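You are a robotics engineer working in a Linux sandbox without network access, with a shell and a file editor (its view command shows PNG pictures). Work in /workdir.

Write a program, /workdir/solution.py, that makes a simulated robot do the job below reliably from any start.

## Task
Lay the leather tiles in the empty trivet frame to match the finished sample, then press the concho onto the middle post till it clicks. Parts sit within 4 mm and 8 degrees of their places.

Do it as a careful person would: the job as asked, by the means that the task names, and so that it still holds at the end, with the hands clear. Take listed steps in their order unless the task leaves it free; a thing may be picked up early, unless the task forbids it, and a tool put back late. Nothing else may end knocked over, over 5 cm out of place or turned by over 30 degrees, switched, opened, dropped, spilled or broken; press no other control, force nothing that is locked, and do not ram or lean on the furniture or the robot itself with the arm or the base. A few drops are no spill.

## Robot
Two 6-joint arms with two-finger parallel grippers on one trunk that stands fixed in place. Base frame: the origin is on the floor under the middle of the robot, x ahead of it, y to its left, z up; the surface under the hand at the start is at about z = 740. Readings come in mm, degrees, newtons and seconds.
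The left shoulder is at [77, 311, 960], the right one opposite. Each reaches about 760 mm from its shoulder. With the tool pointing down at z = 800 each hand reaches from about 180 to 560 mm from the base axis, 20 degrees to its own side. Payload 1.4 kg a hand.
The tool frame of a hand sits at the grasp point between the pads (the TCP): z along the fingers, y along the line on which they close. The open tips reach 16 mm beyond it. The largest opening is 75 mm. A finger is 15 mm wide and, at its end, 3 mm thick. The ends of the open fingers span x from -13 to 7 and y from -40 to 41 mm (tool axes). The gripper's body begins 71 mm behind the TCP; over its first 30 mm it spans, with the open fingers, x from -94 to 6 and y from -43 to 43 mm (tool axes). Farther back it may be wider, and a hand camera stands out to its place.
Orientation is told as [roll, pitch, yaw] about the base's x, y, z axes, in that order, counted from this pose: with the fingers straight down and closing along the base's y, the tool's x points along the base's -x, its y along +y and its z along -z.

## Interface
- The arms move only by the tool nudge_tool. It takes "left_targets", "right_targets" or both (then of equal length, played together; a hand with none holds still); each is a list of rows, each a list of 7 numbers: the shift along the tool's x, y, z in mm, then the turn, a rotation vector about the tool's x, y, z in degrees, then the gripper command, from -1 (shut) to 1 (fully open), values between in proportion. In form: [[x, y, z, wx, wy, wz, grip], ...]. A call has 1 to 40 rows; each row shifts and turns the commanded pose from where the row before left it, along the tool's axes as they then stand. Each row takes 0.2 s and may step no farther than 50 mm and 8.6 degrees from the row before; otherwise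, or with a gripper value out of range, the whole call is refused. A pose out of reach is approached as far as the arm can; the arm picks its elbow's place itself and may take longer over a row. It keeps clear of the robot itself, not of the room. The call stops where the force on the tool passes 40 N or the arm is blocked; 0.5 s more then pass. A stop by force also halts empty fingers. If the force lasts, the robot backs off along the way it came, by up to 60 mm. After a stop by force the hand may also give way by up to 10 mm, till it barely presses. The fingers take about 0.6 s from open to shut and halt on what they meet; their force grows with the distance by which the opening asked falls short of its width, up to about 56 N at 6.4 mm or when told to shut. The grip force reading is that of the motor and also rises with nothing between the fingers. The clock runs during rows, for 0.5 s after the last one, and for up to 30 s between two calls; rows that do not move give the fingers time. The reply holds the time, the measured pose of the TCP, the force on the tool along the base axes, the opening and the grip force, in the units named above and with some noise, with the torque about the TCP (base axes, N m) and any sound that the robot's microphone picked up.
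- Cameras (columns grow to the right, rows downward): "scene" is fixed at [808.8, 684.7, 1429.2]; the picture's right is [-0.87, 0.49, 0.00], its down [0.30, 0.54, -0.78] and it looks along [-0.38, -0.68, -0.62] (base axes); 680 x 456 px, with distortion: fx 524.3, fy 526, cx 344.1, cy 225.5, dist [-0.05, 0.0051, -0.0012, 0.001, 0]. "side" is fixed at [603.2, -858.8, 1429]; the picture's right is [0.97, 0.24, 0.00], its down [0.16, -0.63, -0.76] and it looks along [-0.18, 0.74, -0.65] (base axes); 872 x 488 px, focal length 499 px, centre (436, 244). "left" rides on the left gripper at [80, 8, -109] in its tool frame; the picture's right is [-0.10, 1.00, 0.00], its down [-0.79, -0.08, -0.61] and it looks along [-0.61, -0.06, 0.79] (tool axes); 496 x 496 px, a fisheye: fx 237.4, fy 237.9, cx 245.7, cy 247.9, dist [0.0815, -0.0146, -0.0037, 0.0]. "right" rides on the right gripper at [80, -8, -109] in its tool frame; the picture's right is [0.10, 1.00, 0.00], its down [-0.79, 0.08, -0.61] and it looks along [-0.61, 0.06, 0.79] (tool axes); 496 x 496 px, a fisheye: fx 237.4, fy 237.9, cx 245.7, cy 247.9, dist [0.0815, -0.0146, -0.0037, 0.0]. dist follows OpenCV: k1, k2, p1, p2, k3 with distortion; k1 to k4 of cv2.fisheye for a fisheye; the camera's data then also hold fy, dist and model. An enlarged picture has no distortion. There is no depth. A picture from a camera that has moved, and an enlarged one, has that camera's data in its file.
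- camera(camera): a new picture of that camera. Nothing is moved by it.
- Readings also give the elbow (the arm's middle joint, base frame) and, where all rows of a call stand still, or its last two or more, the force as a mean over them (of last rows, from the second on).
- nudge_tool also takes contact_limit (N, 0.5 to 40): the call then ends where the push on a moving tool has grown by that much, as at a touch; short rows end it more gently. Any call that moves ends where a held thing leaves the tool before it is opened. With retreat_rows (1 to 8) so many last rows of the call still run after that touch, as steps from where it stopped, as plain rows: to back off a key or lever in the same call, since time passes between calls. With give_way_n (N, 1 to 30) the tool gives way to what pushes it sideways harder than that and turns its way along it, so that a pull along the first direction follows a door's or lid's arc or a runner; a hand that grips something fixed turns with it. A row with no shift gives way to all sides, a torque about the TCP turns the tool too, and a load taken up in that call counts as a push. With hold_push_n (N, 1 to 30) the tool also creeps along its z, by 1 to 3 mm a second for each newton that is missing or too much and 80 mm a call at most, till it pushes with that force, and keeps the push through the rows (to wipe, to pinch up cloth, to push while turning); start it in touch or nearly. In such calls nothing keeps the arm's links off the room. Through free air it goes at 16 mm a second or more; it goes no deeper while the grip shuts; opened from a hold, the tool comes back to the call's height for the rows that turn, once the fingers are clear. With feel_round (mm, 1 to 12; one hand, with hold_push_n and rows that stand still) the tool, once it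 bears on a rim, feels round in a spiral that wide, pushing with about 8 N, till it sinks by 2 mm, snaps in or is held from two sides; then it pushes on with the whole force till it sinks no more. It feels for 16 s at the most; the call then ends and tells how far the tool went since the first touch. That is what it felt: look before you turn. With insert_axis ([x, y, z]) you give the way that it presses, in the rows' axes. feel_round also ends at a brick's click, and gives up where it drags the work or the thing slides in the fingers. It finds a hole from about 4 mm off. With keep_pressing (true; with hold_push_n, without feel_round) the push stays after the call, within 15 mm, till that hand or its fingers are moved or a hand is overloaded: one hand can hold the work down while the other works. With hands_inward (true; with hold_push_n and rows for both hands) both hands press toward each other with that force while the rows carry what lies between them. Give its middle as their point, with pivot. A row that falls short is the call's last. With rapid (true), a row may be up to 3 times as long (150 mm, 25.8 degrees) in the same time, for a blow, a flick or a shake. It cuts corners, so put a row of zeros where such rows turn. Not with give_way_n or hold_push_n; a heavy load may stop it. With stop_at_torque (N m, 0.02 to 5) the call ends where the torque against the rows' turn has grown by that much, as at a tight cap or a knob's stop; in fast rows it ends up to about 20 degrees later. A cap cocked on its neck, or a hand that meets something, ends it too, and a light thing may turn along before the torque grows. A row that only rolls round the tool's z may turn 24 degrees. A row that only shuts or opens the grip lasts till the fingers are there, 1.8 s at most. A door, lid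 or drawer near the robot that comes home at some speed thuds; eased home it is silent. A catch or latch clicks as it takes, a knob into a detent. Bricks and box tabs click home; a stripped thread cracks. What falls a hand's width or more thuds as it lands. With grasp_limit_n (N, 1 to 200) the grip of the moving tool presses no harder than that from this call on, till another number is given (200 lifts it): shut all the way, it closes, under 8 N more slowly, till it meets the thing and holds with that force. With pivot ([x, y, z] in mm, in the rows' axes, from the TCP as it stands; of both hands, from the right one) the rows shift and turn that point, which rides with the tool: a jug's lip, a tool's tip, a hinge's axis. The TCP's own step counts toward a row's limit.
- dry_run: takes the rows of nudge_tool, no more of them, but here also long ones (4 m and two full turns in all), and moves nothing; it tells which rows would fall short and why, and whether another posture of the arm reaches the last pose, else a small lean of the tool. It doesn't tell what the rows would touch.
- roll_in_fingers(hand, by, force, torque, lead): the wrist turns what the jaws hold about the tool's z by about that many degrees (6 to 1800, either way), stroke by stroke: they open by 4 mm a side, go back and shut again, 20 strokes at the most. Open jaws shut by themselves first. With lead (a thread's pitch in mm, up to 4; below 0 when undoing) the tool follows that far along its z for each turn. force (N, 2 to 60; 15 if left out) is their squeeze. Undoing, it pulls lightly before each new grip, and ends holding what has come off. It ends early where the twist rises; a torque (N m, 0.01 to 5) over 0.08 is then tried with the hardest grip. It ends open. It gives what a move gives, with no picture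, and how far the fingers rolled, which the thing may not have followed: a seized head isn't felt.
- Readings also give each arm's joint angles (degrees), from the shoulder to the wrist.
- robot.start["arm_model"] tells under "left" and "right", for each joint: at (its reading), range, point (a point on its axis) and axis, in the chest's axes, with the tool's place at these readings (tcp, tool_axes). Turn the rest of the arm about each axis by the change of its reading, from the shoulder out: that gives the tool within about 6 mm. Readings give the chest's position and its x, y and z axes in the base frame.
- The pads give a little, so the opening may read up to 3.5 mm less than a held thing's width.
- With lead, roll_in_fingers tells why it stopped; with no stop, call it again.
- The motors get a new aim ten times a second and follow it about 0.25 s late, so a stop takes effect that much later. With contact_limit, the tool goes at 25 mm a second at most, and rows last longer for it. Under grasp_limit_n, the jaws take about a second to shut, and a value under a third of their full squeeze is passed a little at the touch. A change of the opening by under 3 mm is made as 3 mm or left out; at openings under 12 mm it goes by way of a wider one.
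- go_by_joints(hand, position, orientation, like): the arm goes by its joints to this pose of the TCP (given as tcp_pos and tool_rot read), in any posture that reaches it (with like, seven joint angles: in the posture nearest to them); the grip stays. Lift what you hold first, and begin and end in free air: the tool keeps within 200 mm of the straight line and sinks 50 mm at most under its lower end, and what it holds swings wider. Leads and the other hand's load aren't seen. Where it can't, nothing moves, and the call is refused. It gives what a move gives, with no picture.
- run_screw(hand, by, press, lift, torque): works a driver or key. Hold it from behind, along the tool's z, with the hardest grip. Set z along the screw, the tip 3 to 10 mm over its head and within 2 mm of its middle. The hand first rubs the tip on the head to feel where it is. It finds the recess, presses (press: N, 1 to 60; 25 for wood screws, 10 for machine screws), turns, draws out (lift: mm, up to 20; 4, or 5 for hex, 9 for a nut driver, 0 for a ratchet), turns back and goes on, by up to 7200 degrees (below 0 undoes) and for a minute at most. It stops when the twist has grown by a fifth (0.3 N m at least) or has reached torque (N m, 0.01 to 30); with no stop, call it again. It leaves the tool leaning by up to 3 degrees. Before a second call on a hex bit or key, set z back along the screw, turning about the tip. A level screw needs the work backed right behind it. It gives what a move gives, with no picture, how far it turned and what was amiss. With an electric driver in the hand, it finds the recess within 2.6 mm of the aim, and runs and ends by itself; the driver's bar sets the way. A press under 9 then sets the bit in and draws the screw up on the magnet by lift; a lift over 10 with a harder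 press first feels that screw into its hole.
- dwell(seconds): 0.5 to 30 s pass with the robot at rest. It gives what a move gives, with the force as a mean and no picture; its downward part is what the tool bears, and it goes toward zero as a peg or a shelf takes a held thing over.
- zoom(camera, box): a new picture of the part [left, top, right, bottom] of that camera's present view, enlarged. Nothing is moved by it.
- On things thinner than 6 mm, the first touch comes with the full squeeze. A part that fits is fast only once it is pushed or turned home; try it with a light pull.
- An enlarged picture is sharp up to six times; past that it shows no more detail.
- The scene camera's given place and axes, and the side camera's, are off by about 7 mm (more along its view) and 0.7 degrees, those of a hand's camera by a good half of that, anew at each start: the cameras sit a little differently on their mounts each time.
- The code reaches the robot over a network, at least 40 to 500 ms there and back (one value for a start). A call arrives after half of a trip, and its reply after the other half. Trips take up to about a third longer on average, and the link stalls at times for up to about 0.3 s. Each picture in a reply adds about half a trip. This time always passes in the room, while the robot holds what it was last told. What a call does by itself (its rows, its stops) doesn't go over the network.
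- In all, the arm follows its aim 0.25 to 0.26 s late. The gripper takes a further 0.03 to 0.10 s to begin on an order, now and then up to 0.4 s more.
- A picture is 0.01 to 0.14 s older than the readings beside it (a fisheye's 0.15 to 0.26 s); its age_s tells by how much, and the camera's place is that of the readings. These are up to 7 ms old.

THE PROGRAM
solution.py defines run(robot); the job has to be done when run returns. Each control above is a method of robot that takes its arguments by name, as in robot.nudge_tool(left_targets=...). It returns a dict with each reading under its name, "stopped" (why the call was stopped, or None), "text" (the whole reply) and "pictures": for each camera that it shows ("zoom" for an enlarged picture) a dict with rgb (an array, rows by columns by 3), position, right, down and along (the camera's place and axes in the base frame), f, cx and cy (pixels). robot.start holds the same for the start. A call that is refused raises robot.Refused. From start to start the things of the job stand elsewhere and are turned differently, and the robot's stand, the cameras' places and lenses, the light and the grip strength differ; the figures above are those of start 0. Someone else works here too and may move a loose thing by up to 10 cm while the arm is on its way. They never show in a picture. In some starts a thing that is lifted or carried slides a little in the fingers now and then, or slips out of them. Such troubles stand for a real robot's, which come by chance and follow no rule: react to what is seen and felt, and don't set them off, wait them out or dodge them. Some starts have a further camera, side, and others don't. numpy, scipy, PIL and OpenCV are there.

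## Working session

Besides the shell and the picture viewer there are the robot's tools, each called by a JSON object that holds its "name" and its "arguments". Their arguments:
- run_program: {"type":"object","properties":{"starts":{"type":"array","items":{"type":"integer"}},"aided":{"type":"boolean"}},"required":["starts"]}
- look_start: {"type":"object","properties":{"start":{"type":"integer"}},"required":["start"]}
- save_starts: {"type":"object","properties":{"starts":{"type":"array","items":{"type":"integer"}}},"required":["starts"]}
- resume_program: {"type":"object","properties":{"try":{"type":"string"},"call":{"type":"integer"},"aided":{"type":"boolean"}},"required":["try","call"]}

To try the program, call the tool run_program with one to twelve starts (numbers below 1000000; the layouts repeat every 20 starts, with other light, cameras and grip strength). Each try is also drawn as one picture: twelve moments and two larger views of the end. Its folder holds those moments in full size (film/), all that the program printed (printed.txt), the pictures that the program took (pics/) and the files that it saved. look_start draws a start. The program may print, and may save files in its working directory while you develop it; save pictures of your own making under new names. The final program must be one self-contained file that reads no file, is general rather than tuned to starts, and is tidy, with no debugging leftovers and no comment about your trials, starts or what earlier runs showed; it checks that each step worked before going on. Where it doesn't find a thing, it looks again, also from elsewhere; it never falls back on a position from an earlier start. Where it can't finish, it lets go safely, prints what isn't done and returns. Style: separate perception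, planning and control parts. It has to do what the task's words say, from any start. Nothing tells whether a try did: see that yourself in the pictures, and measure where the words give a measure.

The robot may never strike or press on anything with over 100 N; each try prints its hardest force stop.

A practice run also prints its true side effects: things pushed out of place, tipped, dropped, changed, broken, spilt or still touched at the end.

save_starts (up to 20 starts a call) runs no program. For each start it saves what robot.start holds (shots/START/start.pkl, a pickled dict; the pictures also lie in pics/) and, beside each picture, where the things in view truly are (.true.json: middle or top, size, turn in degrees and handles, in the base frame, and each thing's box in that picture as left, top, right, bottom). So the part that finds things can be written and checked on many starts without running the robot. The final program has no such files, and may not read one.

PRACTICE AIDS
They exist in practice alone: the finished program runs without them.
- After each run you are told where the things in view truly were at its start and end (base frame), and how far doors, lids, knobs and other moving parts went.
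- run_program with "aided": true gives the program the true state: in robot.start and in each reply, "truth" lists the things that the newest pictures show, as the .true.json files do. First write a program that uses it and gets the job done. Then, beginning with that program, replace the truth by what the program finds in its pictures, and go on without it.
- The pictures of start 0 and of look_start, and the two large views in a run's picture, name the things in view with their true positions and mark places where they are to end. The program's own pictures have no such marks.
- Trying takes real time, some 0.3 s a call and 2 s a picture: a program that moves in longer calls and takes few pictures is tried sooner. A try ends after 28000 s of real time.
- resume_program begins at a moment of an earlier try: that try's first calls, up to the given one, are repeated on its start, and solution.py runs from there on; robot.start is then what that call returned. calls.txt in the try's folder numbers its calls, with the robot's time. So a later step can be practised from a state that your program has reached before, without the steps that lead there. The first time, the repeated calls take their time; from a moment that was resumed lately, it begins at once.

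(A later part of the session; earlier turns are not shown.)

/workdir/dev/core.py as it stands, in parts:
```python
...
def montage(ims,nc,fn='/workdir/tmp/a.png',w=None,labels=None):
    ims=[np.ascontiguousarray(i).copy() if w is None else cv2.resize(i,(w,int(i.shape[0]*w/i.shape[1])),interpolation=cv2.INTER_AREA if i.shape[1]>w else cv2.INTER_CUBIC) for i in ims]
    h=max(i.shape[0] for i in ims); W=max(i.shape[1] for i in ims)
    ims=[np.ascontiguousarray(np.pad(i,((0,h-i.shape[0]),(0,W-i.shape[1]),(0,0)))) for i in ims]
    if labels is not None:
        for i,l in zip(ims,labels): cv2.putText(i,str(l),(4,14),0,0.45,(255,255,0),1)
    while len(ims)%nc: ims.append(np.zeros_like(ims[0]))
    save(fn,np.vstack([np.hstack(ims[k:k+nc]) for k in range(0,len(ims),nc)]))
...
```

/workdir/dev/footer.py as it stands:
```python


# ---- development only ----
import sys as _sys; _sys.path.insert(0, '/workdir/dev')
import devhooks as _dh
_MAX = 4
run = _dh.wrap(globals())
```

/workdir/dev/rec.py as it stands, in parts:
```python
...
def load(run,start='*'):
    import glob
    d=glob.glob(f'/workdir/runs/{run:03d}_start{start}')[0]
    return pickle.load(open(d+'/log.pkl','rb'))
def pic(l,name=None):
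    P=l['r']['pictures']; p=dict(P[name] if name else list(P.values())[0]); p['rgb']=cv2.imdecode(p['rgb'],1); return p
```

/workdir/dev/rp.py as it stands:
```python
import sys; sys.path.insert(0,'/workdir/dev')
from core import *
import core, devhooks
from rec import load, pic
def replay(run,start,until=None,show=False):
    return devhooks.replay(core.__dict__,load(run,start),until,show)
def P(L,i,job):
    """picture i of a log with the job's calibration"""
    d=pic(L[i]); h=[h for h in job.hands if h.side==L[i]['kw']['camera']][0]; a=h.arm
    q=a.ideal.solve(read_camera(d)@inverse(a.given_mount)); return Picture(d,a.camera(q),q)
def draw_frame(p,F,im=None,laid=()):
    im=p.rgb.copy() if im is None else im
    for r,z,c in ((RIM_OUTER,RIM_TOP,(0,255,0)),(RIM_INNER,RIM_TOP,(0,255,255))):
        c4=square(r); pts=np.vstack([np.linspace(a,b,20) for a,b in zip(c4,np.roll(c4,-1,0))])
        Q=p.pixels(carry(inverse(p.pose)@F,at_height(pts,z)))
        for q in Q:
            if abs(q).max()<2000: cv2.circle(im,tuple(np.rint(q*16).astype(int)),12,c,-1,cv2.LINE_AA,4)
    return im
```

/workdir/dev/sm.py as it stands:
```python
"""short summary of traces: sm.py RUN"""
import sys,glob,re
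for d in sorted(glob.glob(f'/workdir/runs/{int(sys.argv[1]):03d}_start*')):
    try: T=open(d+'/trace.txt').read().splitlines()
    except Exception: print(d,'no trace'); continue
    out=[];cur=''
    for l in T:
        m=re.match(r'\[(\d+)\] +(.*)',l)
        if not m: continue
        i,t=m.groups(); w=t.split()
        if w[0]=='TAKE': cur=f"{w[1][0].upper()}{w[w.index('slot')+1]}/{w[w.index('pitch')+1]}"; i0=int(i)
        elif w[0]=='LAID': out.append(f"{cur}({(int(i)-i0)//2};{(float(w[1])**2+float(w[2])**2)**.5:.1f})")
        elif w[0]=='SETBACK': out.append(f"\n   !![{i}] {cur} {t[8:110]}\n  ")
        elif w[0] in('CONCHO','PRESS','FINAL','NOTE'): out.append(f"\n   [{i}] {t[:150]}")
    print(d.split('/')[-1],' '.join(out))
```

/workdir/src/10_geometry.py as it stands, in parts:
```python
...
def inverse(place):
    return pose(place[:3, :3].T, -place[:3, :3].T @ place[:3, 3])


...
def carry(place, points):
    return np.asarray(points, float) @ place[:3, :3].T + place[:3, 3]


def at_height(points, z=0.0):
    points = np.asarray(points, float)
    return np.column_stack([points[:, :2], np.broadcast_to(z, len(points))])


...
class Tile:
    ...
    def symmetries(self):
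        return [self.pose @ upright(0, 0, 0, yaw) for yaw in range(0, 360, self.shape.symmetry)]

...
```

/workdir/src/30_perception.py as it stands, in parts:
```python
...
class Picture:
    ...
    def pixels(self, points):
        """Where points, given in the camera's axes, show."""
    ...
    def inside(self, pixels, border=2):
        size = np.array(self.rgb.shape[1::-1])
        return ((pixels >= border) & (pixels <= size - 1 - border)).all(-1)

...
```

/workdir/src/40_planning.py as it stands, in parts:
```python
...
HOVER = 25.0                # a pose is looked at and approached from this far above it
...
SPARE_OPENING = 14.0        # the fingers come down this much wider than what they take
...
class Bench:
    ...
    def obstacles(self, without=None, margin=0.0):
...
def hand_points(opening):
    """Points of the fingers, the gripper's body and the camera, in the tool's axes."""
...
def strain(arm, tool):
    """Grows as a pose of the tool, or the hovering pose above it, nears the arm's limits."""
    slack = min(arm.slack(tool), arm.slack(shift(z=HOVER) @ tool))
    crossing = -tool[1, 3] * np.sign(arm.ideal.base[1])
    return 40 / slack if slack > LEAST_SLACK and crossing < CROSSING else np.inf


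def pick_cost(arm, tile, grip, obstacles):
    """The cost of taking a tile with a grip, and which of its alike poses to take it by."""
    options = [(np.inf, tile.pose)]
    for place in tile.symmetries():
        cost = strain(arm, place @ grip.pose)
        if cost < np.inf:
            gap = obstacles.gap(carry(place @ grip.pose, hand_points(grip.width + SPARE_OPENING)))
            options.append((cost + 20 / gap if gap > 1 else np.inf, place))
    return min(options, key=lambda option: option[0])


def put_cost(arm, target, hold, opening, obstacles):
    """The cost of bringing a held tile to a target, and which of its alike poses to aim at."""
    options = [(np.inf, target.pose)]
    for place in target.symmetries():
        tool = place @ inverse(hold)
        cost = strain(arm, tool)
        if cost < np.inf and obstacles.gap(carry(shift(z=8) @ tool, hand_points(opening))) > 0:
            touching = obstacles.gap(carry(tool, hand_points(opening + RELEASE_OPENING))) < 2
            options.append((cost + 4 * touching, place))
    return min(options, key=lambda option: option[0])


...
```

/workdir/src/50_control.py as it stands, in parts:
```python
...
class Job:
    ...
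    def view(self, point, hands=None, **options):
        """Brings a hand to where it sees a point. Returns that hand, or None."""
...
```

{"name": "run_program", "arguments": {"starts": [3,12], "aided": true}}

```text
start 3: the program ran to its end; ended at 732 s after 544 calls; force stops 0; side effects: none; picture: runs/012_start3/film.png
truly, at the start (base frame, mm): leather diamond tile middle [391.0, 373.0, 754.0], turned 147.0 degrees; leather diamond tile middle [300.0, -237.0, 754.0], turned 46.0 degrees; leather diamond tile middle [299.0, -152.0, 754.0], turned 175.0 degrees; leather diamond tile middle [487.0, 160.0, 754.0], turned 45.0 degrees; leather diamond tile middle [238.0, 307.0, 754.0], turned 105.0 degrees; leather diamond tile middle [441.0, -237.0, 754.0], turned 86.0 degrees; leather diamond tile middle [376.0, 141.0, 754.0], turned -52.0 degrees; leather diamond tile middle [215.0, -305.0, 754.0], turned -84.0 degrees; leather triangle tile middle [371.0, 283.0, 754.0], turned -99.0 degrees; leather triangle tile middle [469.0, 252.0, 754.0], turned 82.0 degrees; leather triangle tile middle [363.0, -389.0, 754.0], turned -164.0 degrees; leather triangle tile middle [450.0, -359.0, 754.0], turned -29.0 degrees; leather square tile middle [536.0, 362.0, 754.0], turned 14.0 degrees; leather square tile middle [275.0, 152.0, 754.0], turned 47.0 degrees; leather square tile middle [445.0, -147.0, 754.0], turned -179.0 degrees; leather square tile middle [290.0, -355.0, 754.0], turned -77.0 degrees
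truly, at the end (base frame, mm): leather diamond tile middle [336.0, -22.0, 762.0], turned 22.0 degrees; leather diamond tile middle [412.0, -21.0, 762.0], turned -23.0 degrees; leather diamond tile middle [391.0, -44.0, 762.0], turned 112.0 degrees; leather diamond tile middle [337.0, 11.0, 762.0], turned -22.0 degrees; leather diamond tile middle [414.0, 11.0, 762.0], turned -158.0 degrees; leather diamond tile middle [359.0, -43.0, 762.0], turned -112.0 degrees; leather diamond tile middle [360.0, 33.0, 762.0], turned -68.0 degrees; leather diamond tile middle [391.0, 33.0, 762.0], turned 67.0 degrees; leather triangle tile middle [313.0, -4.0, 762.0], turned 180.0 degrees; leather triangle tile middle [375.0, 57.0, 762.0], turned 90.0 degrees; leather triangle tile middle [437.0, -5.0, 762.0], turned 0.0 degrees; leather triangle tile middle [375.0, -65.0, 762.0], turned -90.0 degrees; leather square tile middle [321.0, 49.0, 762.0], turned -44.0 degrees; leather square tile middle [430.0, 49.0, 762.0], turned 45.0 degrees; leather square tile middle [321.0, -59.0, 762.0], turned -45.0 degrees; leather square tile middle [430.0, -59.0, 762.0], turned -45.0 degrees
calls 545 real 447 s

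start 12: the program ran to its end; ended at 660 s after 405 calls; force stops 0; side effects: none; picture: runs/012_start12/film.png
truly, at the start (base frame, mm): leather diamond tile middle [278.0, 441.0, 754.0], turned 92.0 degrees; leather diamond tile middle [300.0, -140.0, 754.0], turned -82.0 degrees; leather diamond tile middle [319.0, -247.0, 754.0], turned 48.0 degrees; leather diamond tile middle [323.0, 341.0, 754.0], turned 77.0 degrees; leather diamond tile middle [357.0, 242.0, 754.0], turned 79.0 degrees; leather diamond tile middle [450.0, -139.0, 754.0], turned -45.0 degrees; leather diamond tile middle [460.0, 195.0, 754.0], turned -84.0 degrees; leather diamond tile middle [215.0, -255.0, 754.0], turned -84.0 degrees; leather triangle tile middle [561.0, 346.0, 754.0], turned -84.0 degrees; leather triangle tile middle [539.0, 260.0, 754.0], turned -59.0 degrees; leather triangle tile middle [444.0, -243.0, 754.0], turned 105.0 degrees; leather triangle tile middle [439.0, -329.0, 754.0], turned -168.0 degrees; leather square tile middle [398.0, 333.0, 754.0], turned 174.0 degrees; leather square tile middle [285.0, 224.0, 754.0], turned 170.0 degrees; leather square tile middle [215.0, -140.0, 754.0], turned -45.0 degrees; leather square tile middle [313.0, -352.0, 754.0], turned -49.0 degrees
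truly, at the end (base frame, mm): leather diamond tile middle [337.0, 30.0, 762.0], turned 23.0 degrees; leather diamond tile middle [412.0, 29.0, 762.0], turned -23.0 degrees; leather diamond tile middle [392.0, 6.0, 762.0], turned -67.0 degrees; leather diamond tile middle [391.0, 82.0, 762.0], turned -113.0 degrees; leather diamond tile middle [359.0, 82.0, 762.0], turned -67.0 degrees; leather diamond tile middle [336.0, 61.0, 762.0], turned -22.0 degrees; leather diamond tile middle [413.0, 60.0, 762.0], turned 22.0 degrees; leather diamond tile middle [360.0, 6.0, 762.0], turned 68.0 degrees; leather triangle tile middle [561.0, 346.0, 754.0], turned -84.0 degrees; leather triangle tile middle [539.0, 260.0, 754.0], turned -59.0 degrees; leather triangle tile middle [444.0, -243.0, 754.0], turned 105.0 degrees; leather triangle tile middle [439.0, -329.0, 754.0], turned -168.0 degrees; leather square tile middle [321.0, 98.0, 762.0], turned 135.0 degrees; leather square tile middle [429.0, 98.0, 762.0], turned 135.0 degrees; leather square tile middle [215.0, -140.0, 754.0], turned -45.0 degrees; leather square tile middle [322.0, -10.0, 762.0], turned 45.0 degrees
the diamond has moved
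the square has moved
the square has moved
the square has moved
Traceback (most recent call last):
  File "/workdir/dev/devhooks.py", line 44, in run
    try: inner(robot)
         ~~~~~^^^^^^^
  File "solution.py", line 1504, in run
    Job(robot).run()
    ~~~~~~~~~~~~~~^^
  File "solution.py", line 1498, in run
    self.lay_tiles()
    ~~~~~~~~~~~~~~^^
  File "solution.py", line 1481, in lay_tiles
    held = self.take(hand, move)
  File "/workdir/dev/devhooks.py", line 13, in g
    r=o(self,*a,**k)
  File "solution.py", line 1368, in take
    place = self.see_again(hand, tile, place)
  File "/workdir/dev/devhooks.py", line 13, in g
    r=o(self,*a,**k)
  File "solution.py", line 1360, in see_again
    raise Setback(f'the {tile.shape.name} has moved')
          ~~~~~~~^^^^^^^^^^^^^^^^^^^^^^^^^^^^^^^^^^^^
  File "/workdir/dev/devhooks.py", line 34, in init
    if sum('SETBACK' in o for o in out)>G.get('_MAX',99): raise Done('too many setbacks')
                                                          ^^^^^^^^^^^^^^^^^^^^^^^^^^^^^^^
devhooks.Done: too many setbacks

calls 406 real 367 s
```

```bash
cd /workdir && python dev/sm.py 12; grep -B4 -A2 SETBACK runs/012_start12/trace.txt | cut -c1-120 | head -40
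cat > tmp/t19.py <<'E'
import sys; sys.path.insert(0,'/workdir/dev')
from rp import *
import re
run,s=int(sys.argv[1]),sys.argv[2]
L=load(run,s); idx=[int(a) for a in sys.argv[3:]] or [int(m) for m in re.findall(r'\[(\d+)\] SETBACK',open(f'runs/{run:03d}_start{s}/trace.txt').read())]
idx=[max(j for j in range(i+1) if L[j]['name'] in('zoom','camera')) for i in idx]
montage([pic(L[i])['rgb'] for i in idx],min(len(idx),3),labels=idx)
E
python tmp/t19.py 12 12
```

```text
012_start12 L0/0(18;0.9) 
   !![129] L1/10 the diamond has moved
   L1/10(13;0.8) L2/0(11;0.6) R3/0(11;0.5) L4/0(12;0.4) R5/15(14;1.3) R6/15(12;1.1) R7/0(12;0.7) L8/0(10;0.9) L9/0(15;0.6) 
   !![357] R10/0 the square has moved
   
   !![361] R10/0 the square has moved
   R10/0(18;0.7) 
   !![401] R11/0 the square has moved
   
   !![405] R11/0 the square has moved
  
012_start3 L0/0(15;0.6) L2/0(10;0.5) L3/0(11;0.7) L4/0(15;0.6) R5/0(14;0.7) R6/0(10;0.1) R7/0(11;1.3) R1/0(16;0.7) L8/0(15;0.7) L9/0(13;0.9) R10/0(13;0.5) R11/0(18;0.9) R12/0(15;0.4) L13/0(13;0.2) L14/0(15;0.4) R15/0(14;1.2)
[124]  steer z -0.0 miss -0.8 -0.7 1.1 -0.1 0.4 0.1
[127]   frame 380.0 38.0 768.6 d -0.1 0.1 0.6 -0.1 -0.1 -0.1 [118  88   4  39] 0
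[127] LAID -0.6 -0.7 0.2
[127] TAKE left diamond teal 291 -141 760 pitch 10 slot 1 cost 4
[129] SETBACK the diamond has moved
[129] TAKE left diamond teal 324 338 760 pitch 10 slot 1 cost 5
[131]   tile 323.1 338.8 759.3 tilt 0.4 q 0.93 d 0.4 0.7 -1.2 -1.0 0.3 -0.4 tips -1.0 0.9 20.8
--
[351]  steer z 6.5 miss 0.0 0.5 0.7 0.1 0.2 -0.0
[354]   frame 373.4 39.7 768.3 d -0.3 -0.2 0.6 0.1 -0.1 -0.1 [13 67 89 54] 185
[354] LAID -0.2 -0.6 0.0
[354] TAKE right square  215 -144 760 pitch 0 slot 10 cost 8
[357] SETBACK the square has moved
[359] TAKE right square  214 -143 760 pitch 0 slot 10 cost 8
[361] SETBACK the square has moved
[363] TAKE right square  312 -357 760 pitch 0 slot 10 cost 6
[365]   tile 311.1 -356.8 759.5 tilt 0.1 q 1.00 d -0.6 -1.0 -0.5 -0.2 0.0 0.3 tips -1.3 1.3 22.8
--
[396]  steer z 6.2 miss 0.5 -0.2 0.7 0.1 -0.0 0.0
[399]   frame 375.9 41.2 768.1 d -0.3 0.4 0.6 0.1 0.2 0.1 [63 55 84 28] 198
[399] LAID -0.7 0.1 0.0
[399] TAKE right square  214 -143 760 pitch 0 slot 11 cost 9
[401] SETBACK the square has moved
[403] TAKE right square  214 -143 760 pitch 0 slot 11 cost 9
[405] SETBACK the square has moved
```

View /workdir/tmp/a.png

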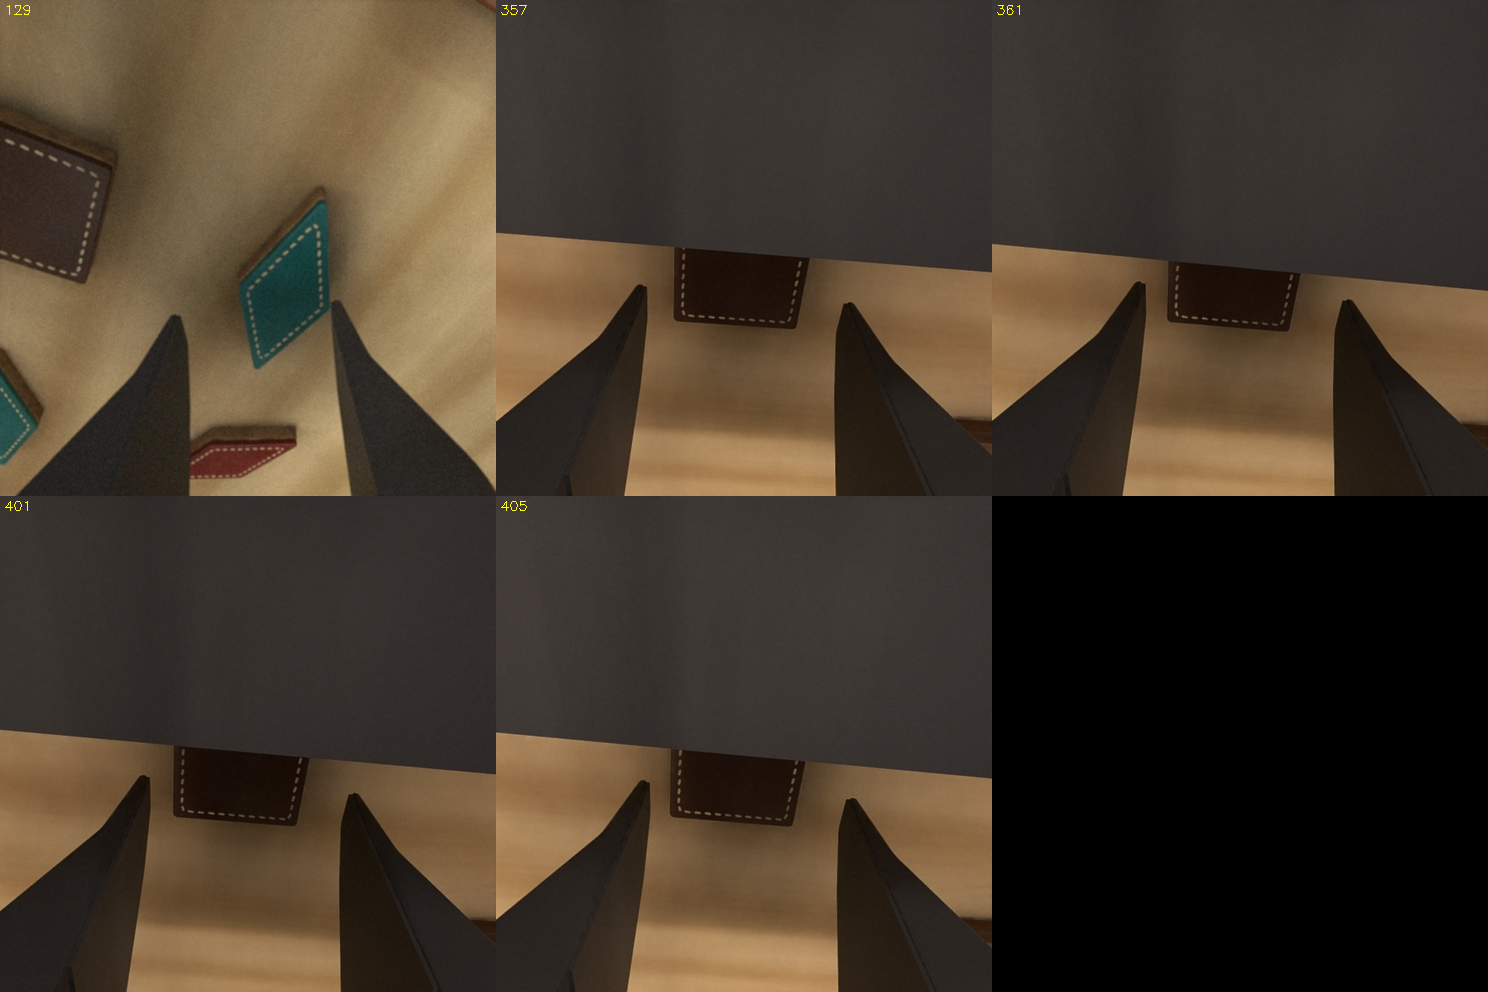

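```bash
cd /workdir && python - <<'E'
s=open('src/40_planning.py').read()
a=s.index('def pick_cost(arm'); b=s.index('def put_cost(')
s=s[:a]+'''def sight_lines(arm, tool, points):
    """Points on the way from the camera to some points."""
    camera = (tool @ arm.mount)[:3, 3]
    return np.vstack(np.linspace(points, camera, 12)[2:-1])


def grasp_cost(arm, tool, opening, points, obstacles):
    """The cost of a grasp: it has to be in reach and clear, with some points in the camera's view."""
    cost = strain(arm, tool)
    if cost == np.inf or obstacles.gap(sight_lines(arm, tool, points)) < 0:
        return np.inf
    hand = carry(tool, hand_points(opening))
    gap = obstacles.gap(np.vstack([hand, hand + [0, 0, HOVER]]))
    return cost + 20 / gap if gap > 1 else np.inf


def pick_cost(arm, tile, grip, obstacles):
    """The cost of taking a tile with a grip, and which of its alike poses to take it by."""
    corners = carry(tile.pose, at_height(tile.shape.loop))
    return min(((grasp_cost(arm, place @ grip.pose, grip.width + SPARE_OPENING, corners, obstacles),
                 place) for place in tile.symmetries()), key=lambda option: option[0])


'''+s[b:]
open('src/40_planning.py','w').write(s)
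E
sed -i 's/(-19,)/(-19,0)/' tmp/t14.py; python tmp/t14.py | grep -E 'STUCK|RELAY|:'
cat > tmp/t20.py <<'E'
import sys; sys.path.insert(0,'/workdir/dev')
from rp import *
ims=[];lab=[]
for run,s,c in ((12,3,(202,-8)),(12,12,(218,40))):
    L=load(run,s); job=replay(run,s,4)
    for i,l in enumerate(L[:86]):
        if l['name']!='zoom': continue
        p=P(L,i,job); q=p.pixels(carry(inverse(p.pose),np.array([*c,762.])))
        if p.inside(q,10) and l['kw']['box'][2]-l['kw']['box'][0]>100: ims.append(p.rgb); lab.append((s,i))
montage(ims,4,w=380,labels=lab)
E
python tmp/t20.py
```

```text
0 0 16 (49, 475, -105) L*RELAY*:38 2.7
3 -19 16 (22, 356, -5) STUCK [('diamond', array([ 196., -305.]))] 3.2
3 0 16 (22, 375, -5) R5:15 2.7
4 -19 16 (38, 456, -85) R8:30 R11:30 L12:38 STUCK [('diamond', array([ 196., -405.]))] 2.7
4 0 16 (38, 475, -85) R6:15 L*RELAY*:0 R10:15 R11:15 2.8
7 -19 16 (32, 456, -95) R8:30 L*RELAY*:0 STUCK [('diamond', array([ 196., -405.]))] 2.7
7 0 16 (32, 475, -95) R6:15 R8:15 L*RELAY*:0 2.2
10 -19 16 (17, 356, -105) R11:30 2.4
10 0 16 (17, 375, -105) R10:15 2.4
11 -19 16 (42, 406, -25) R11:30 2.6
11 0 16 (42, 425, -25) R10:15 2.5
12 -19 16 (43, 456, 25) L11:20 STUCK [('diamond', array([ 196., -255.]))] 2.9
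12 0 16 (43, 475, 25) R3:15 L8:15 2.4
13 -19 16 (48, 406, -15) L2:15 R8:20 R11:30 STUCK [('diamond', array([ 196., -305.]))] 3.1
13 0 16 (48, 425, -15) R5:15 L9:15 R10:15 2.6
14 -19 16 (49, 456, 55) L8:30 STUCK [('diamond', array([ 196., -205.]))] 2.9
14 0 16 (49, 475, 55) R7:30 L8:15 2.2
17 -19 16 (54, 406, 45) L4:15 L8:30 L11:20 2.3
17 0 16 (54, 425, 45) L9:15 R10:15 2.3
19 -19 16 (38, 456, -75) L*RELAY*:5 2.8
19 0 16 (38, 475, -75) L*RELAY*:16 2.6
```

View /workdir/tmp/a.png

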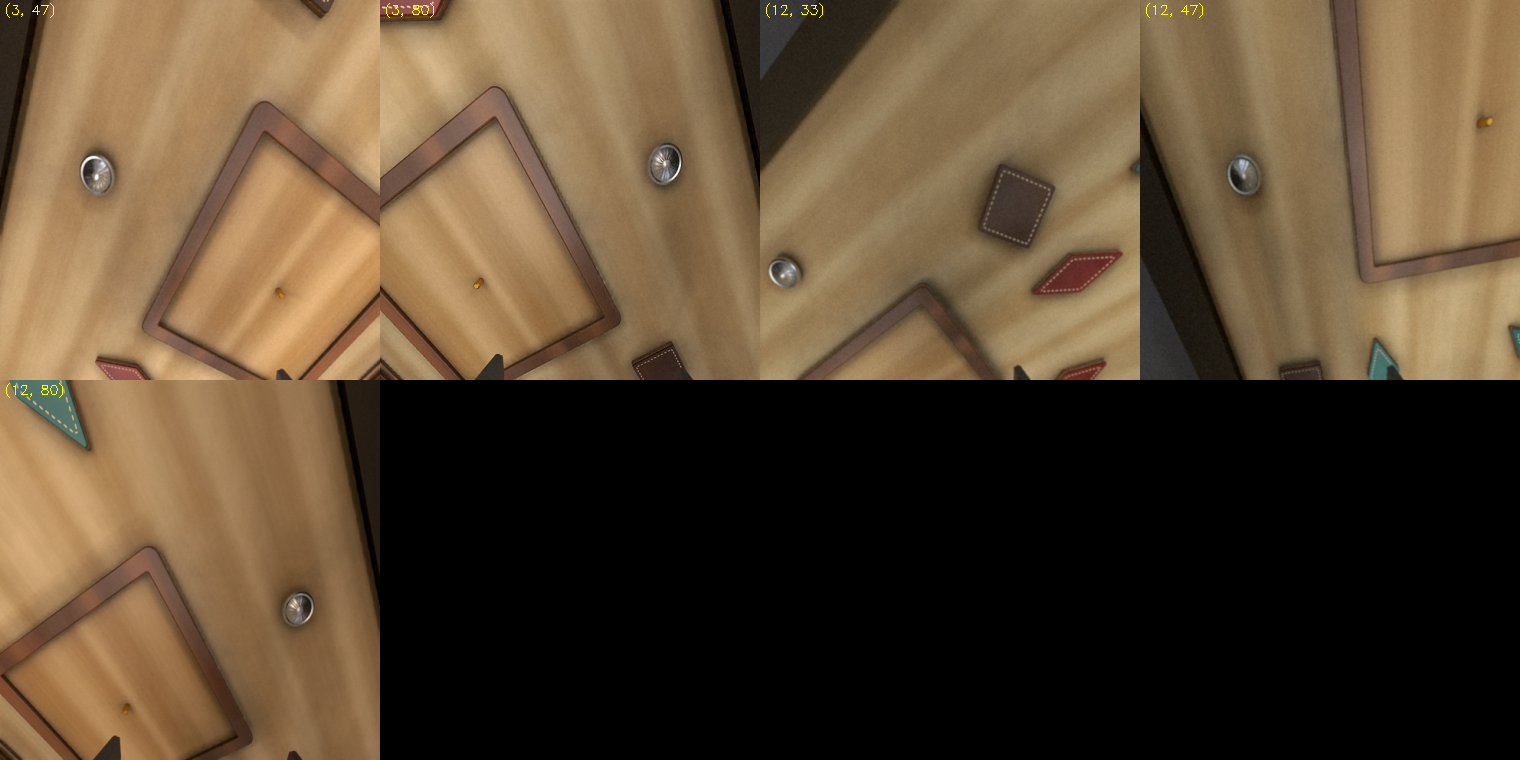

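```bash
cd /workdir && ls && wc -l src/*.py && cat build.sh && cat src/00*.py src/10_geometry.py src/20_arm.py
```

```text
build.sh
dev
pics
runs
shots
solution.py
src
start0
tmp
  194 src/10_geometry.py
  167 src/20_arm.py
  400 src/30_perception.py
  319 src/40_planning.py
  432 src/50_control.py
 1512 total
#!/bin/bash
# build.sh [dev]
cd /workdir
python - "$1" <<'P'
import glob,sys
s='\n'.join(open(f).read() for f in sorted(glob.glob('src/*.py')))
if sys.argv[1]=='dev': s+=open('dev/footer.py').read()
open('solution.py','w').write(s)
compile(s,'solution.py','exec'); print(len(s.splitlines()),'lines')
P
"""Lays the leather tiles in the trivet frame like the sample and presses the concho on.

Lengths are in mm and angles in degrees. Poses are 4 x 4 matrices. The arms' readings are only
roughly true, so all close work is steered by the hand cameras: the tiles' stitches, the frame's
rim and the fingertips are measured in the same camera.
"""
import collections
import functools
import itertools
from dataclasses import dataclass

import cv2
import numpy as np
from scipy.optimize import least_squares, linear_sum_assignment
from scipy.sparse.csgraph import connected_components
from scipy.spatial import cKDTree
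from scipy.spatial.transform import Rotation

# ======================================================================================
# Geometry
# ======================================================================================

FINGERS_DOWN = np.diag([-1.0, 1.0, -1.0])
WAYS = np.column_stack([np.cos(np.arange(16) * np.pi / 8), np.sin(np.arange(16) * np.pi / 8)])


def pose(rotation=None, position=(0, 0, 0)):
    result = np.eye(4)
    if rotation is not None:
        result[:3, :3] = rotation
    result[:3, 3] = position
    return result


def inverse(place):
    return pose(place[:3, :3].T, -place[:3, :3].T @ place[:3, 3])


def turn(vector):
    return cv2.Rodrigues(np.radians(np.asarray(vector, float)))[0]


def turn_of(rotation):
    return np.degrees(Rotation.from_matrix(rotation).as_rotvec())


def nearest_rotation(matrix):
    left, _, right = np.linalg.svd(matrix)
    return left @ right


def shift(x=0.0, y=0.0, z=0.0):
    return pose(position=(x, y, z))


def upright(x, y, z, yaw=0.0):
    return pose(turn([0, 0, yaw]), (x, y, z))


def motion(vector):
    """The pose that a shift and a rotation vector, six numbers, stand for."""
    return pose(turn(vector[3:]), vector[:3])


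def leaning(yaw, pitch, roll=0.0):
    """The tool's rotation with the fingers down, swung forward by pitch and turned by yaw."""
    return turn([0, 0, yaw]) @ turn([0, -pitch, 0]) @ turn([roll, 0, 0]) @ FINGERS_DOWN


def between(first, second):
    """The shift and the rotation vector that lead from one pose to another, in the first's axes."""
    step = inverse(first) @ second
    return np.concatenate([step[:3, 3], turn_of(step[:3, :3])])


def carry(place, points):
    return np.asarray(points, float) @ place[:3, :3].T + place[:3, 3]


def at_height(points, z=0.0):
    points = np.asarray(points, float)
    return np.column_stack([points[:, :2], np.broadcast_to(z, len(points))])


def yaw_of(place):
    return np.degrees(np.arctan2(place[1, 0], place[0, 0]))


def tilt_of(place):
    return np.degrees(np.arccos(np.clip(place[2, 2], -1, 1)))


def levelled(place, z=None):
    return upright(place[0, 3], place[1, 3], place[2, 3] if z is None else z, yaw_of(place))


def wrap(angle, period=360.0):
    return (angle + period / 2) % period - period / 2


def headings(angles):
    return np.column_stack([np.cos(np.radians(angles)), np.sin(np.radians(angles))])


def apart(first, second):
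    """How far two poses' origins are from each other, seen from above."""
    return float(np.hypot(*(first[:2, 3] - second[:2, 3])))


def square(half):
    return np.array([[half, half], [-half, half], [-half, -half], [half, -half]], float)


# ======================================================================================
# The parts
# ======================================================================================

CELL = 45.0                          # side of a square or diamond of the pattern
FIELD = CELL * (1 + 0.5 ** 0.5)      # half width of the pattern
JOINT = 0.6                          # a tile's edge lies this far inside its cell
SEAM = 3.6                           # and its stitches this far
STITCH_PITCH = 3.6
CORNER_RADIUS = 1.5
TILE_THICKNESS = 11.0
LOOSE_TOP = 760.0                    # expected height of the top of a tile on the board
FRAME_RISE = 8.2                     # a laid tile's top is this much higher
RIM_INNER, RIM_OUTER, RIM_ROUNDING = 77.6, 90.1, 1.3
RIM_TOP, RIM_FOOT, POST_TOP = -3.8, -19.2, 9.8     # in the frame, 0 is the laid tiles' top
POST_RADIUS = 2.5
BOARD = LOOSE_TOP - TILE_THICKNESS
SAMPLE_HALF_WIDTH = 105.0
CONCHO_RADIUS = 12.2


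class Shape:
    """A kind of tile. Its axes sit on its top, in the point that is equally far from all sides."""

    def __init__(self, name, sides, radius, symmetry, thread):
        self.name, self.symmetry, self.thread = name, symmetry, thread
        self.normals = headings(sides)
        self.seam = radius - SEAM
        self.edge = radius - JOINT
        self.loop = self.corners(self.seam)
        self.outline = self.corners(self.edge)
        cores = self.corners(self.edge - CORNER_RADIUS)
        self.border = cores[(WAYS @ cores.T).argmax(1)] + CORNER_RADIUS * WAYS
        lengths = np.linalg.norm(self.loop - np.roll(self.loop, 1, 0), axis=1)
        self.stitches = lengths.sum() / STITCH_PITCH

    def corners(self, radius):
        pairs = zip(self.normals, np.roll(self.normals, -1, 0))
        return np.array([np.linalg.solve([a, b], [radius, radius]) for a, b in pairs])

    def beyond(self, points, radius):
        """How far points lie outside each side of the shape, if that is drawn with this radius."""
        return points[..., :2] @ self.normals.T - radius


DIAMOND = Shape('diamond', [67.5, 112.5, 247.5, 292.5], CELL * 0.5 ** 1.5, 180, +1)
SQUARE = Shape('square', [0, 90, 180, 270], CELL / 2, 90, +1)
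TRIANGLE = Shape('triangle', [45, 180, 315], CELL * (1 - 0.5 ** 0.5), 360, -1)
SHAPES = (DIAMOND, SQUARE, TRIANGLE)


@dataclass(eq=False)
class Tile:
    shape: Shape
    pose: np.ndarray
    colour: str = ''
    quality: float = 0.0

    def is_like(self, other):
        return self.shape is other.shape and self.colour == other.colour

    def placed(self, place):
        return Tile(self.shape, place, self.colour, self.quality)

    def symmetries(self):
        return [self.pose @ upright(0, 0, 0, yaw) for yaw in range(0, 360, self.shape.symmetry)]

    def pose_near(self, place):
        """Of the poses that leave the tile looking the same, the one turned most like another."""
        return max(self.symmetries(), key=lambda own: own[:3, 0] @ place[:3, 0])


def pattern():
    """The sixteen places of the eight-pointed star, in the frame's axes."""
    star = [Tile(DIAMOND, upright(0, 0, 0, 22.5 + 45 * k) @ shift(CELL * np.cos(np.pi / 8)))
            for k in range(8)]
    quarters = [upright(0, 0, 0, 90 * k) for k in range(4)]
    corner, side = FIELD - CELL / 2, FIELD - TRIANGLE.seam - SEAM
    return (star + [Tile(SQUARE, quarter @ shift(corner, corner)) for quarter in quarters]
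            + [Tile(TRIANGLE, quarter @ upright(side, 0, 0, 180)) for quarter in quarters])


# ======================================================================================
# The arms
# ======================================================================================

JOINTS = [0, 1, 3, 4, 5, 6]          # the entries of the readings that are real joints
HOME = np.array([0.0, 0.0, 90.0, 90.0, 90.0, 0.0])   # arm straight ahead, fingers down
LEAST_ELBOW = 24.0                   # any straighter, and the arm has no reach to spare
FULL_OPENING = 75.0
TIP = 16.0                           # the fingers end this far beyond the TCP
TIP_HALF_WIDTH = 5.0


class Arm:
    """Kinematics: a turntable, three parallel joints, and a wrist of two crossing axes."""

    def __init__(self, start, side):
        model = start['arm_model'][side]
        chest = pose(np.array(start['chest axes']).T, start['chest position'])
        self.low, self.high = np.array(model['range'])[JOINTS].T
        self.low[2] = LEAST_ELBOW
        self.at = np.array(model['at'])[JOINTS]
        self.points = carry(chest, np.array(model['point'])[JOINTS])
        axes = np.array(model['axis'])[JOINTS] @ chest[:3, :3].T
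        self.axes = axes / np.linalg.norm(axes, axis=1)[:, None]
        self.tool = chest @ pose(nearest_rotation(np.array(model['tool_axes']).T), model['tcp'])
        self.points, axes, self.tool = self.links(HOME)
        self.axes, self.at = np.rint(axes), HOME
        self.base = self.points[0, :2]
        self.wrist = np.array([self.points[5, 0], self.base[1], self.points[4, 2]])

    def links(self, joints):
        """A point and the axis of each joint, and the tool's pose."""
        moved, points, axes = np.eye(4), [], []
        for point, axis, angle in zip(self.points, self.axes, joints - self.at):
            points.append(carry(moved, point))
            axes.append(moved[:3, :3] @ axis)
            rotation = turn(axis * angle)
            moved = moved @ pose(rotation, point - rotation @ point)
        return np.array(points), np.array(axes), moved @ self.tool

    def forward(self, joints):
        return self.links(joints)[2]

    def solve(self, target):
        """The joint angles, elbow up, for a pose of the tool; None if the arm is too short."""
        moved = target @ inverse(self.tool)
        wrist = carry(moved, self.wrist)
        x, y = wrist[:2] - self.base
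        swing = np.arctan2(y, x)
        rest = turn([0, 0, -np.degrees(swing)]) @ moved[:3, :3]
        pitch = np.arctan2(rest[0, 2], rest[2, 2])
        lean = -np.arcsin(np.clip(rest[1, 2], -1, 1))
        roll = np.arctan2(rest[1, 0], rest[1, 1])
        shoulder, elbow, hinge, home = (p[2] + 1j * p[0] for p in (*self.points[1:4], self.wrist))
        upper, fore = elbow - shoulder, hinge - elbow
        goal = wrist[2] + 1j * (self.base[0] + np.hypot(x, y))
        goal = goal - (home - hinge) * np.exp(1j * pitch) - shoulder
        cosine = (abs(goal) ** 2 - abs(upper) ** 2 - abs(fore) ** 2) / (2 * abs(upper * fore))
        if abs(cosine) > 1:
            return None
        bend = np.arccos(cosine) - np.angle(fore / upper)
        lift = np.angle(goal / (upper + fore * np.exp(1j * bend)))
        angles = np.degrees([swing, lift, bend, pitch - lift - bend, lean, roll])
        return HOME + wrap(angles) * self.axes.sum(1)

    def slack(self, joints):
        """How many degrees the joints are from their nearest end."""
        if joints is None:
            return -np.inf
        return min((joints - self.low).min(), (self.high - joints).min())


def read_pose(reply, side):
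    rotation = Rotation.from_euler('xyz', reply[side + '_tool_rot'], degrees=True).as_matrix()
    return pose(rotation @ FINGERS_DOWN, reply[side + '_tcp_pos'])


def read_camera(data):
    axes = np.array([data['right'], data['down'], data['along']]).T
    return pose(nearest_rotation(axes), data['position'])


class TrueArm:
    """An arm as it truly stands: its base, its joints' zeros and its camera are a little off."""

    SPREAD = np.array([10, 4, 12, 0.3, 1.0, 0.3, 0.3, 1.0, 0.3, 4, 2, 3, 0.4, 0.4, 0.4])
    PIVOT = np.array([400.0, 0.0, 800.0])

    def __init__(self, start, side):
        self.ideal = Arm(start, side)
        self.given_mount = inverse(read_pose(start, side)) @ read_camera(start['pictures'][side])
        self.tip_mount = self.given_mount
        self.set_errors(np.zeros(len(self.SPREAD)))

    def set_errors(self, errors):
        self.errors, self.zeros = errors, errors[6:12]
        self.stand = shift(*self.PIVOT) @ motion(errors[:6]) @ shift(*-self.PIVOT)
        tips = shift(TIP_HALF_WIDTH, 0, TIP)
        self.mount = tips @ pose(turn(errors[12:])) @ inverse(tips) @ self.tip_mount

    def set_tip_mount(self, mount):
        self.tip_mount = mount
        self.set_errors(self.errors)

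    def tool(self, joints):
        return self.stand @ self.ideal.forward(joints + self.zeros)

    def camera(self, joints):
        return self.tool(joints) @ self.mount

    def joints_for(self, tool):
        joints = self.ideal.solve(inverse(self.stand) @ tool)
        return None if joints is None else joints - self.zeros

    def slack(self, tool):
        return self.ideal.slack(self.joints_for(tool))

    def gradients(self, joints, point):
        """How a point and the axes that ride with the camera move with each of the errors."""
        points, axes, tool = self.ideal.links(joints + self.zeros)
        tips = self.stand @ tool @ shift(TIP_HALF_WIDTH, 0, TIP)
        points = np.vstack([[self.PIVOT] * 3, carry(self.stand, points), [tips[:3, 3]] * 3])
        axes = np.vstack([np.eye(3), axes @ self.stand[:3, :3].T, tips[:3, :3].T])
        turning = np.hstack([np.cross(axes, point - points) * np.pi / 180, axes])
        return np.vstack([np.eye(3, 6), turning]).T


@dataclass
class Sighting:
    """A thing's pose in the axes of an arm's camera, and its height if it lies level."""
    arm: TrueArm
    joints: np.ndarray
    seen: np.ndarray
    thing: object
    height: float = None

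    def place(self):
        return self.arm.camera(self.joints) @ self.seen


def calibrate(arms, sightings):
    """Finds the arms' errors that make all sightings of level things agree."""
    sightings = [sighting for sighting in sightings if sighting.height is not None]
    marks = {sighting.thing: levelled(sighting.place(), sighting.height) for sighting in sightings}
    things, size = list(marks), len(TrueArm.SPREAD)
    spread = np.concatenate([*[TrueArm.SPREAD] * len(arms), [1e3] * 3 * len(things)])
    noise = np.array([1.0, 1.0, 0.6, 0.4, 0.4, 0.35])
    for tolerance in (60.0, 20.0, 8.0, 5.0, 5.0):
        state = np.concatenate([*[arm.errors for arm in arms], np.zeros(3 * len(things))])
        system, pull = np.diag(spread ** -2.0), state * spread ** -2.0
        for sighting in sightings:
            place, due = sighting.place(), marks[sighting.thing]
            misfit = np.concatenate([(place - due)[:3, 3], turn_of(place[:3, :3] @ due[:3, :3].T)])
            rows = np.hstack([sighting.arm.gradients(sighting.joints, place[:3, 3]),
                              -np.eye(6)[:, [0, 1, 5]]])
            misfit, rows = misfit / noise, rows / noise[:, None]
            weight = 1 / (1 + misfit @ misfit / tolerance ** 2) ** 2
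            columns = np.r_[size * arms.index(sighting.arm) + np.arange(size),
                            size * len(arms) + 3 * things.index(sighting.thing) + np.arange(3)]
            system[np.ix_(columns, columns)] += weight * rows.T @ rows
            pull[columns] += weight * rows.T @ misfit
        state = state - np.linalg.solve(system, pull)
        for index, arm in enumerate(arms):
            arm.set_errors(state[index * size:(index + 1) * size])
        for thing, (x, y, yaw) in zip(things, state[size * len(arms):].reshape(-1, 3)):
            marks[thing] = shift(x, y) @ marks[thing] @ upright(0, 0, 0, yaw)cat: 'src/00*.py': No such file or directory
```

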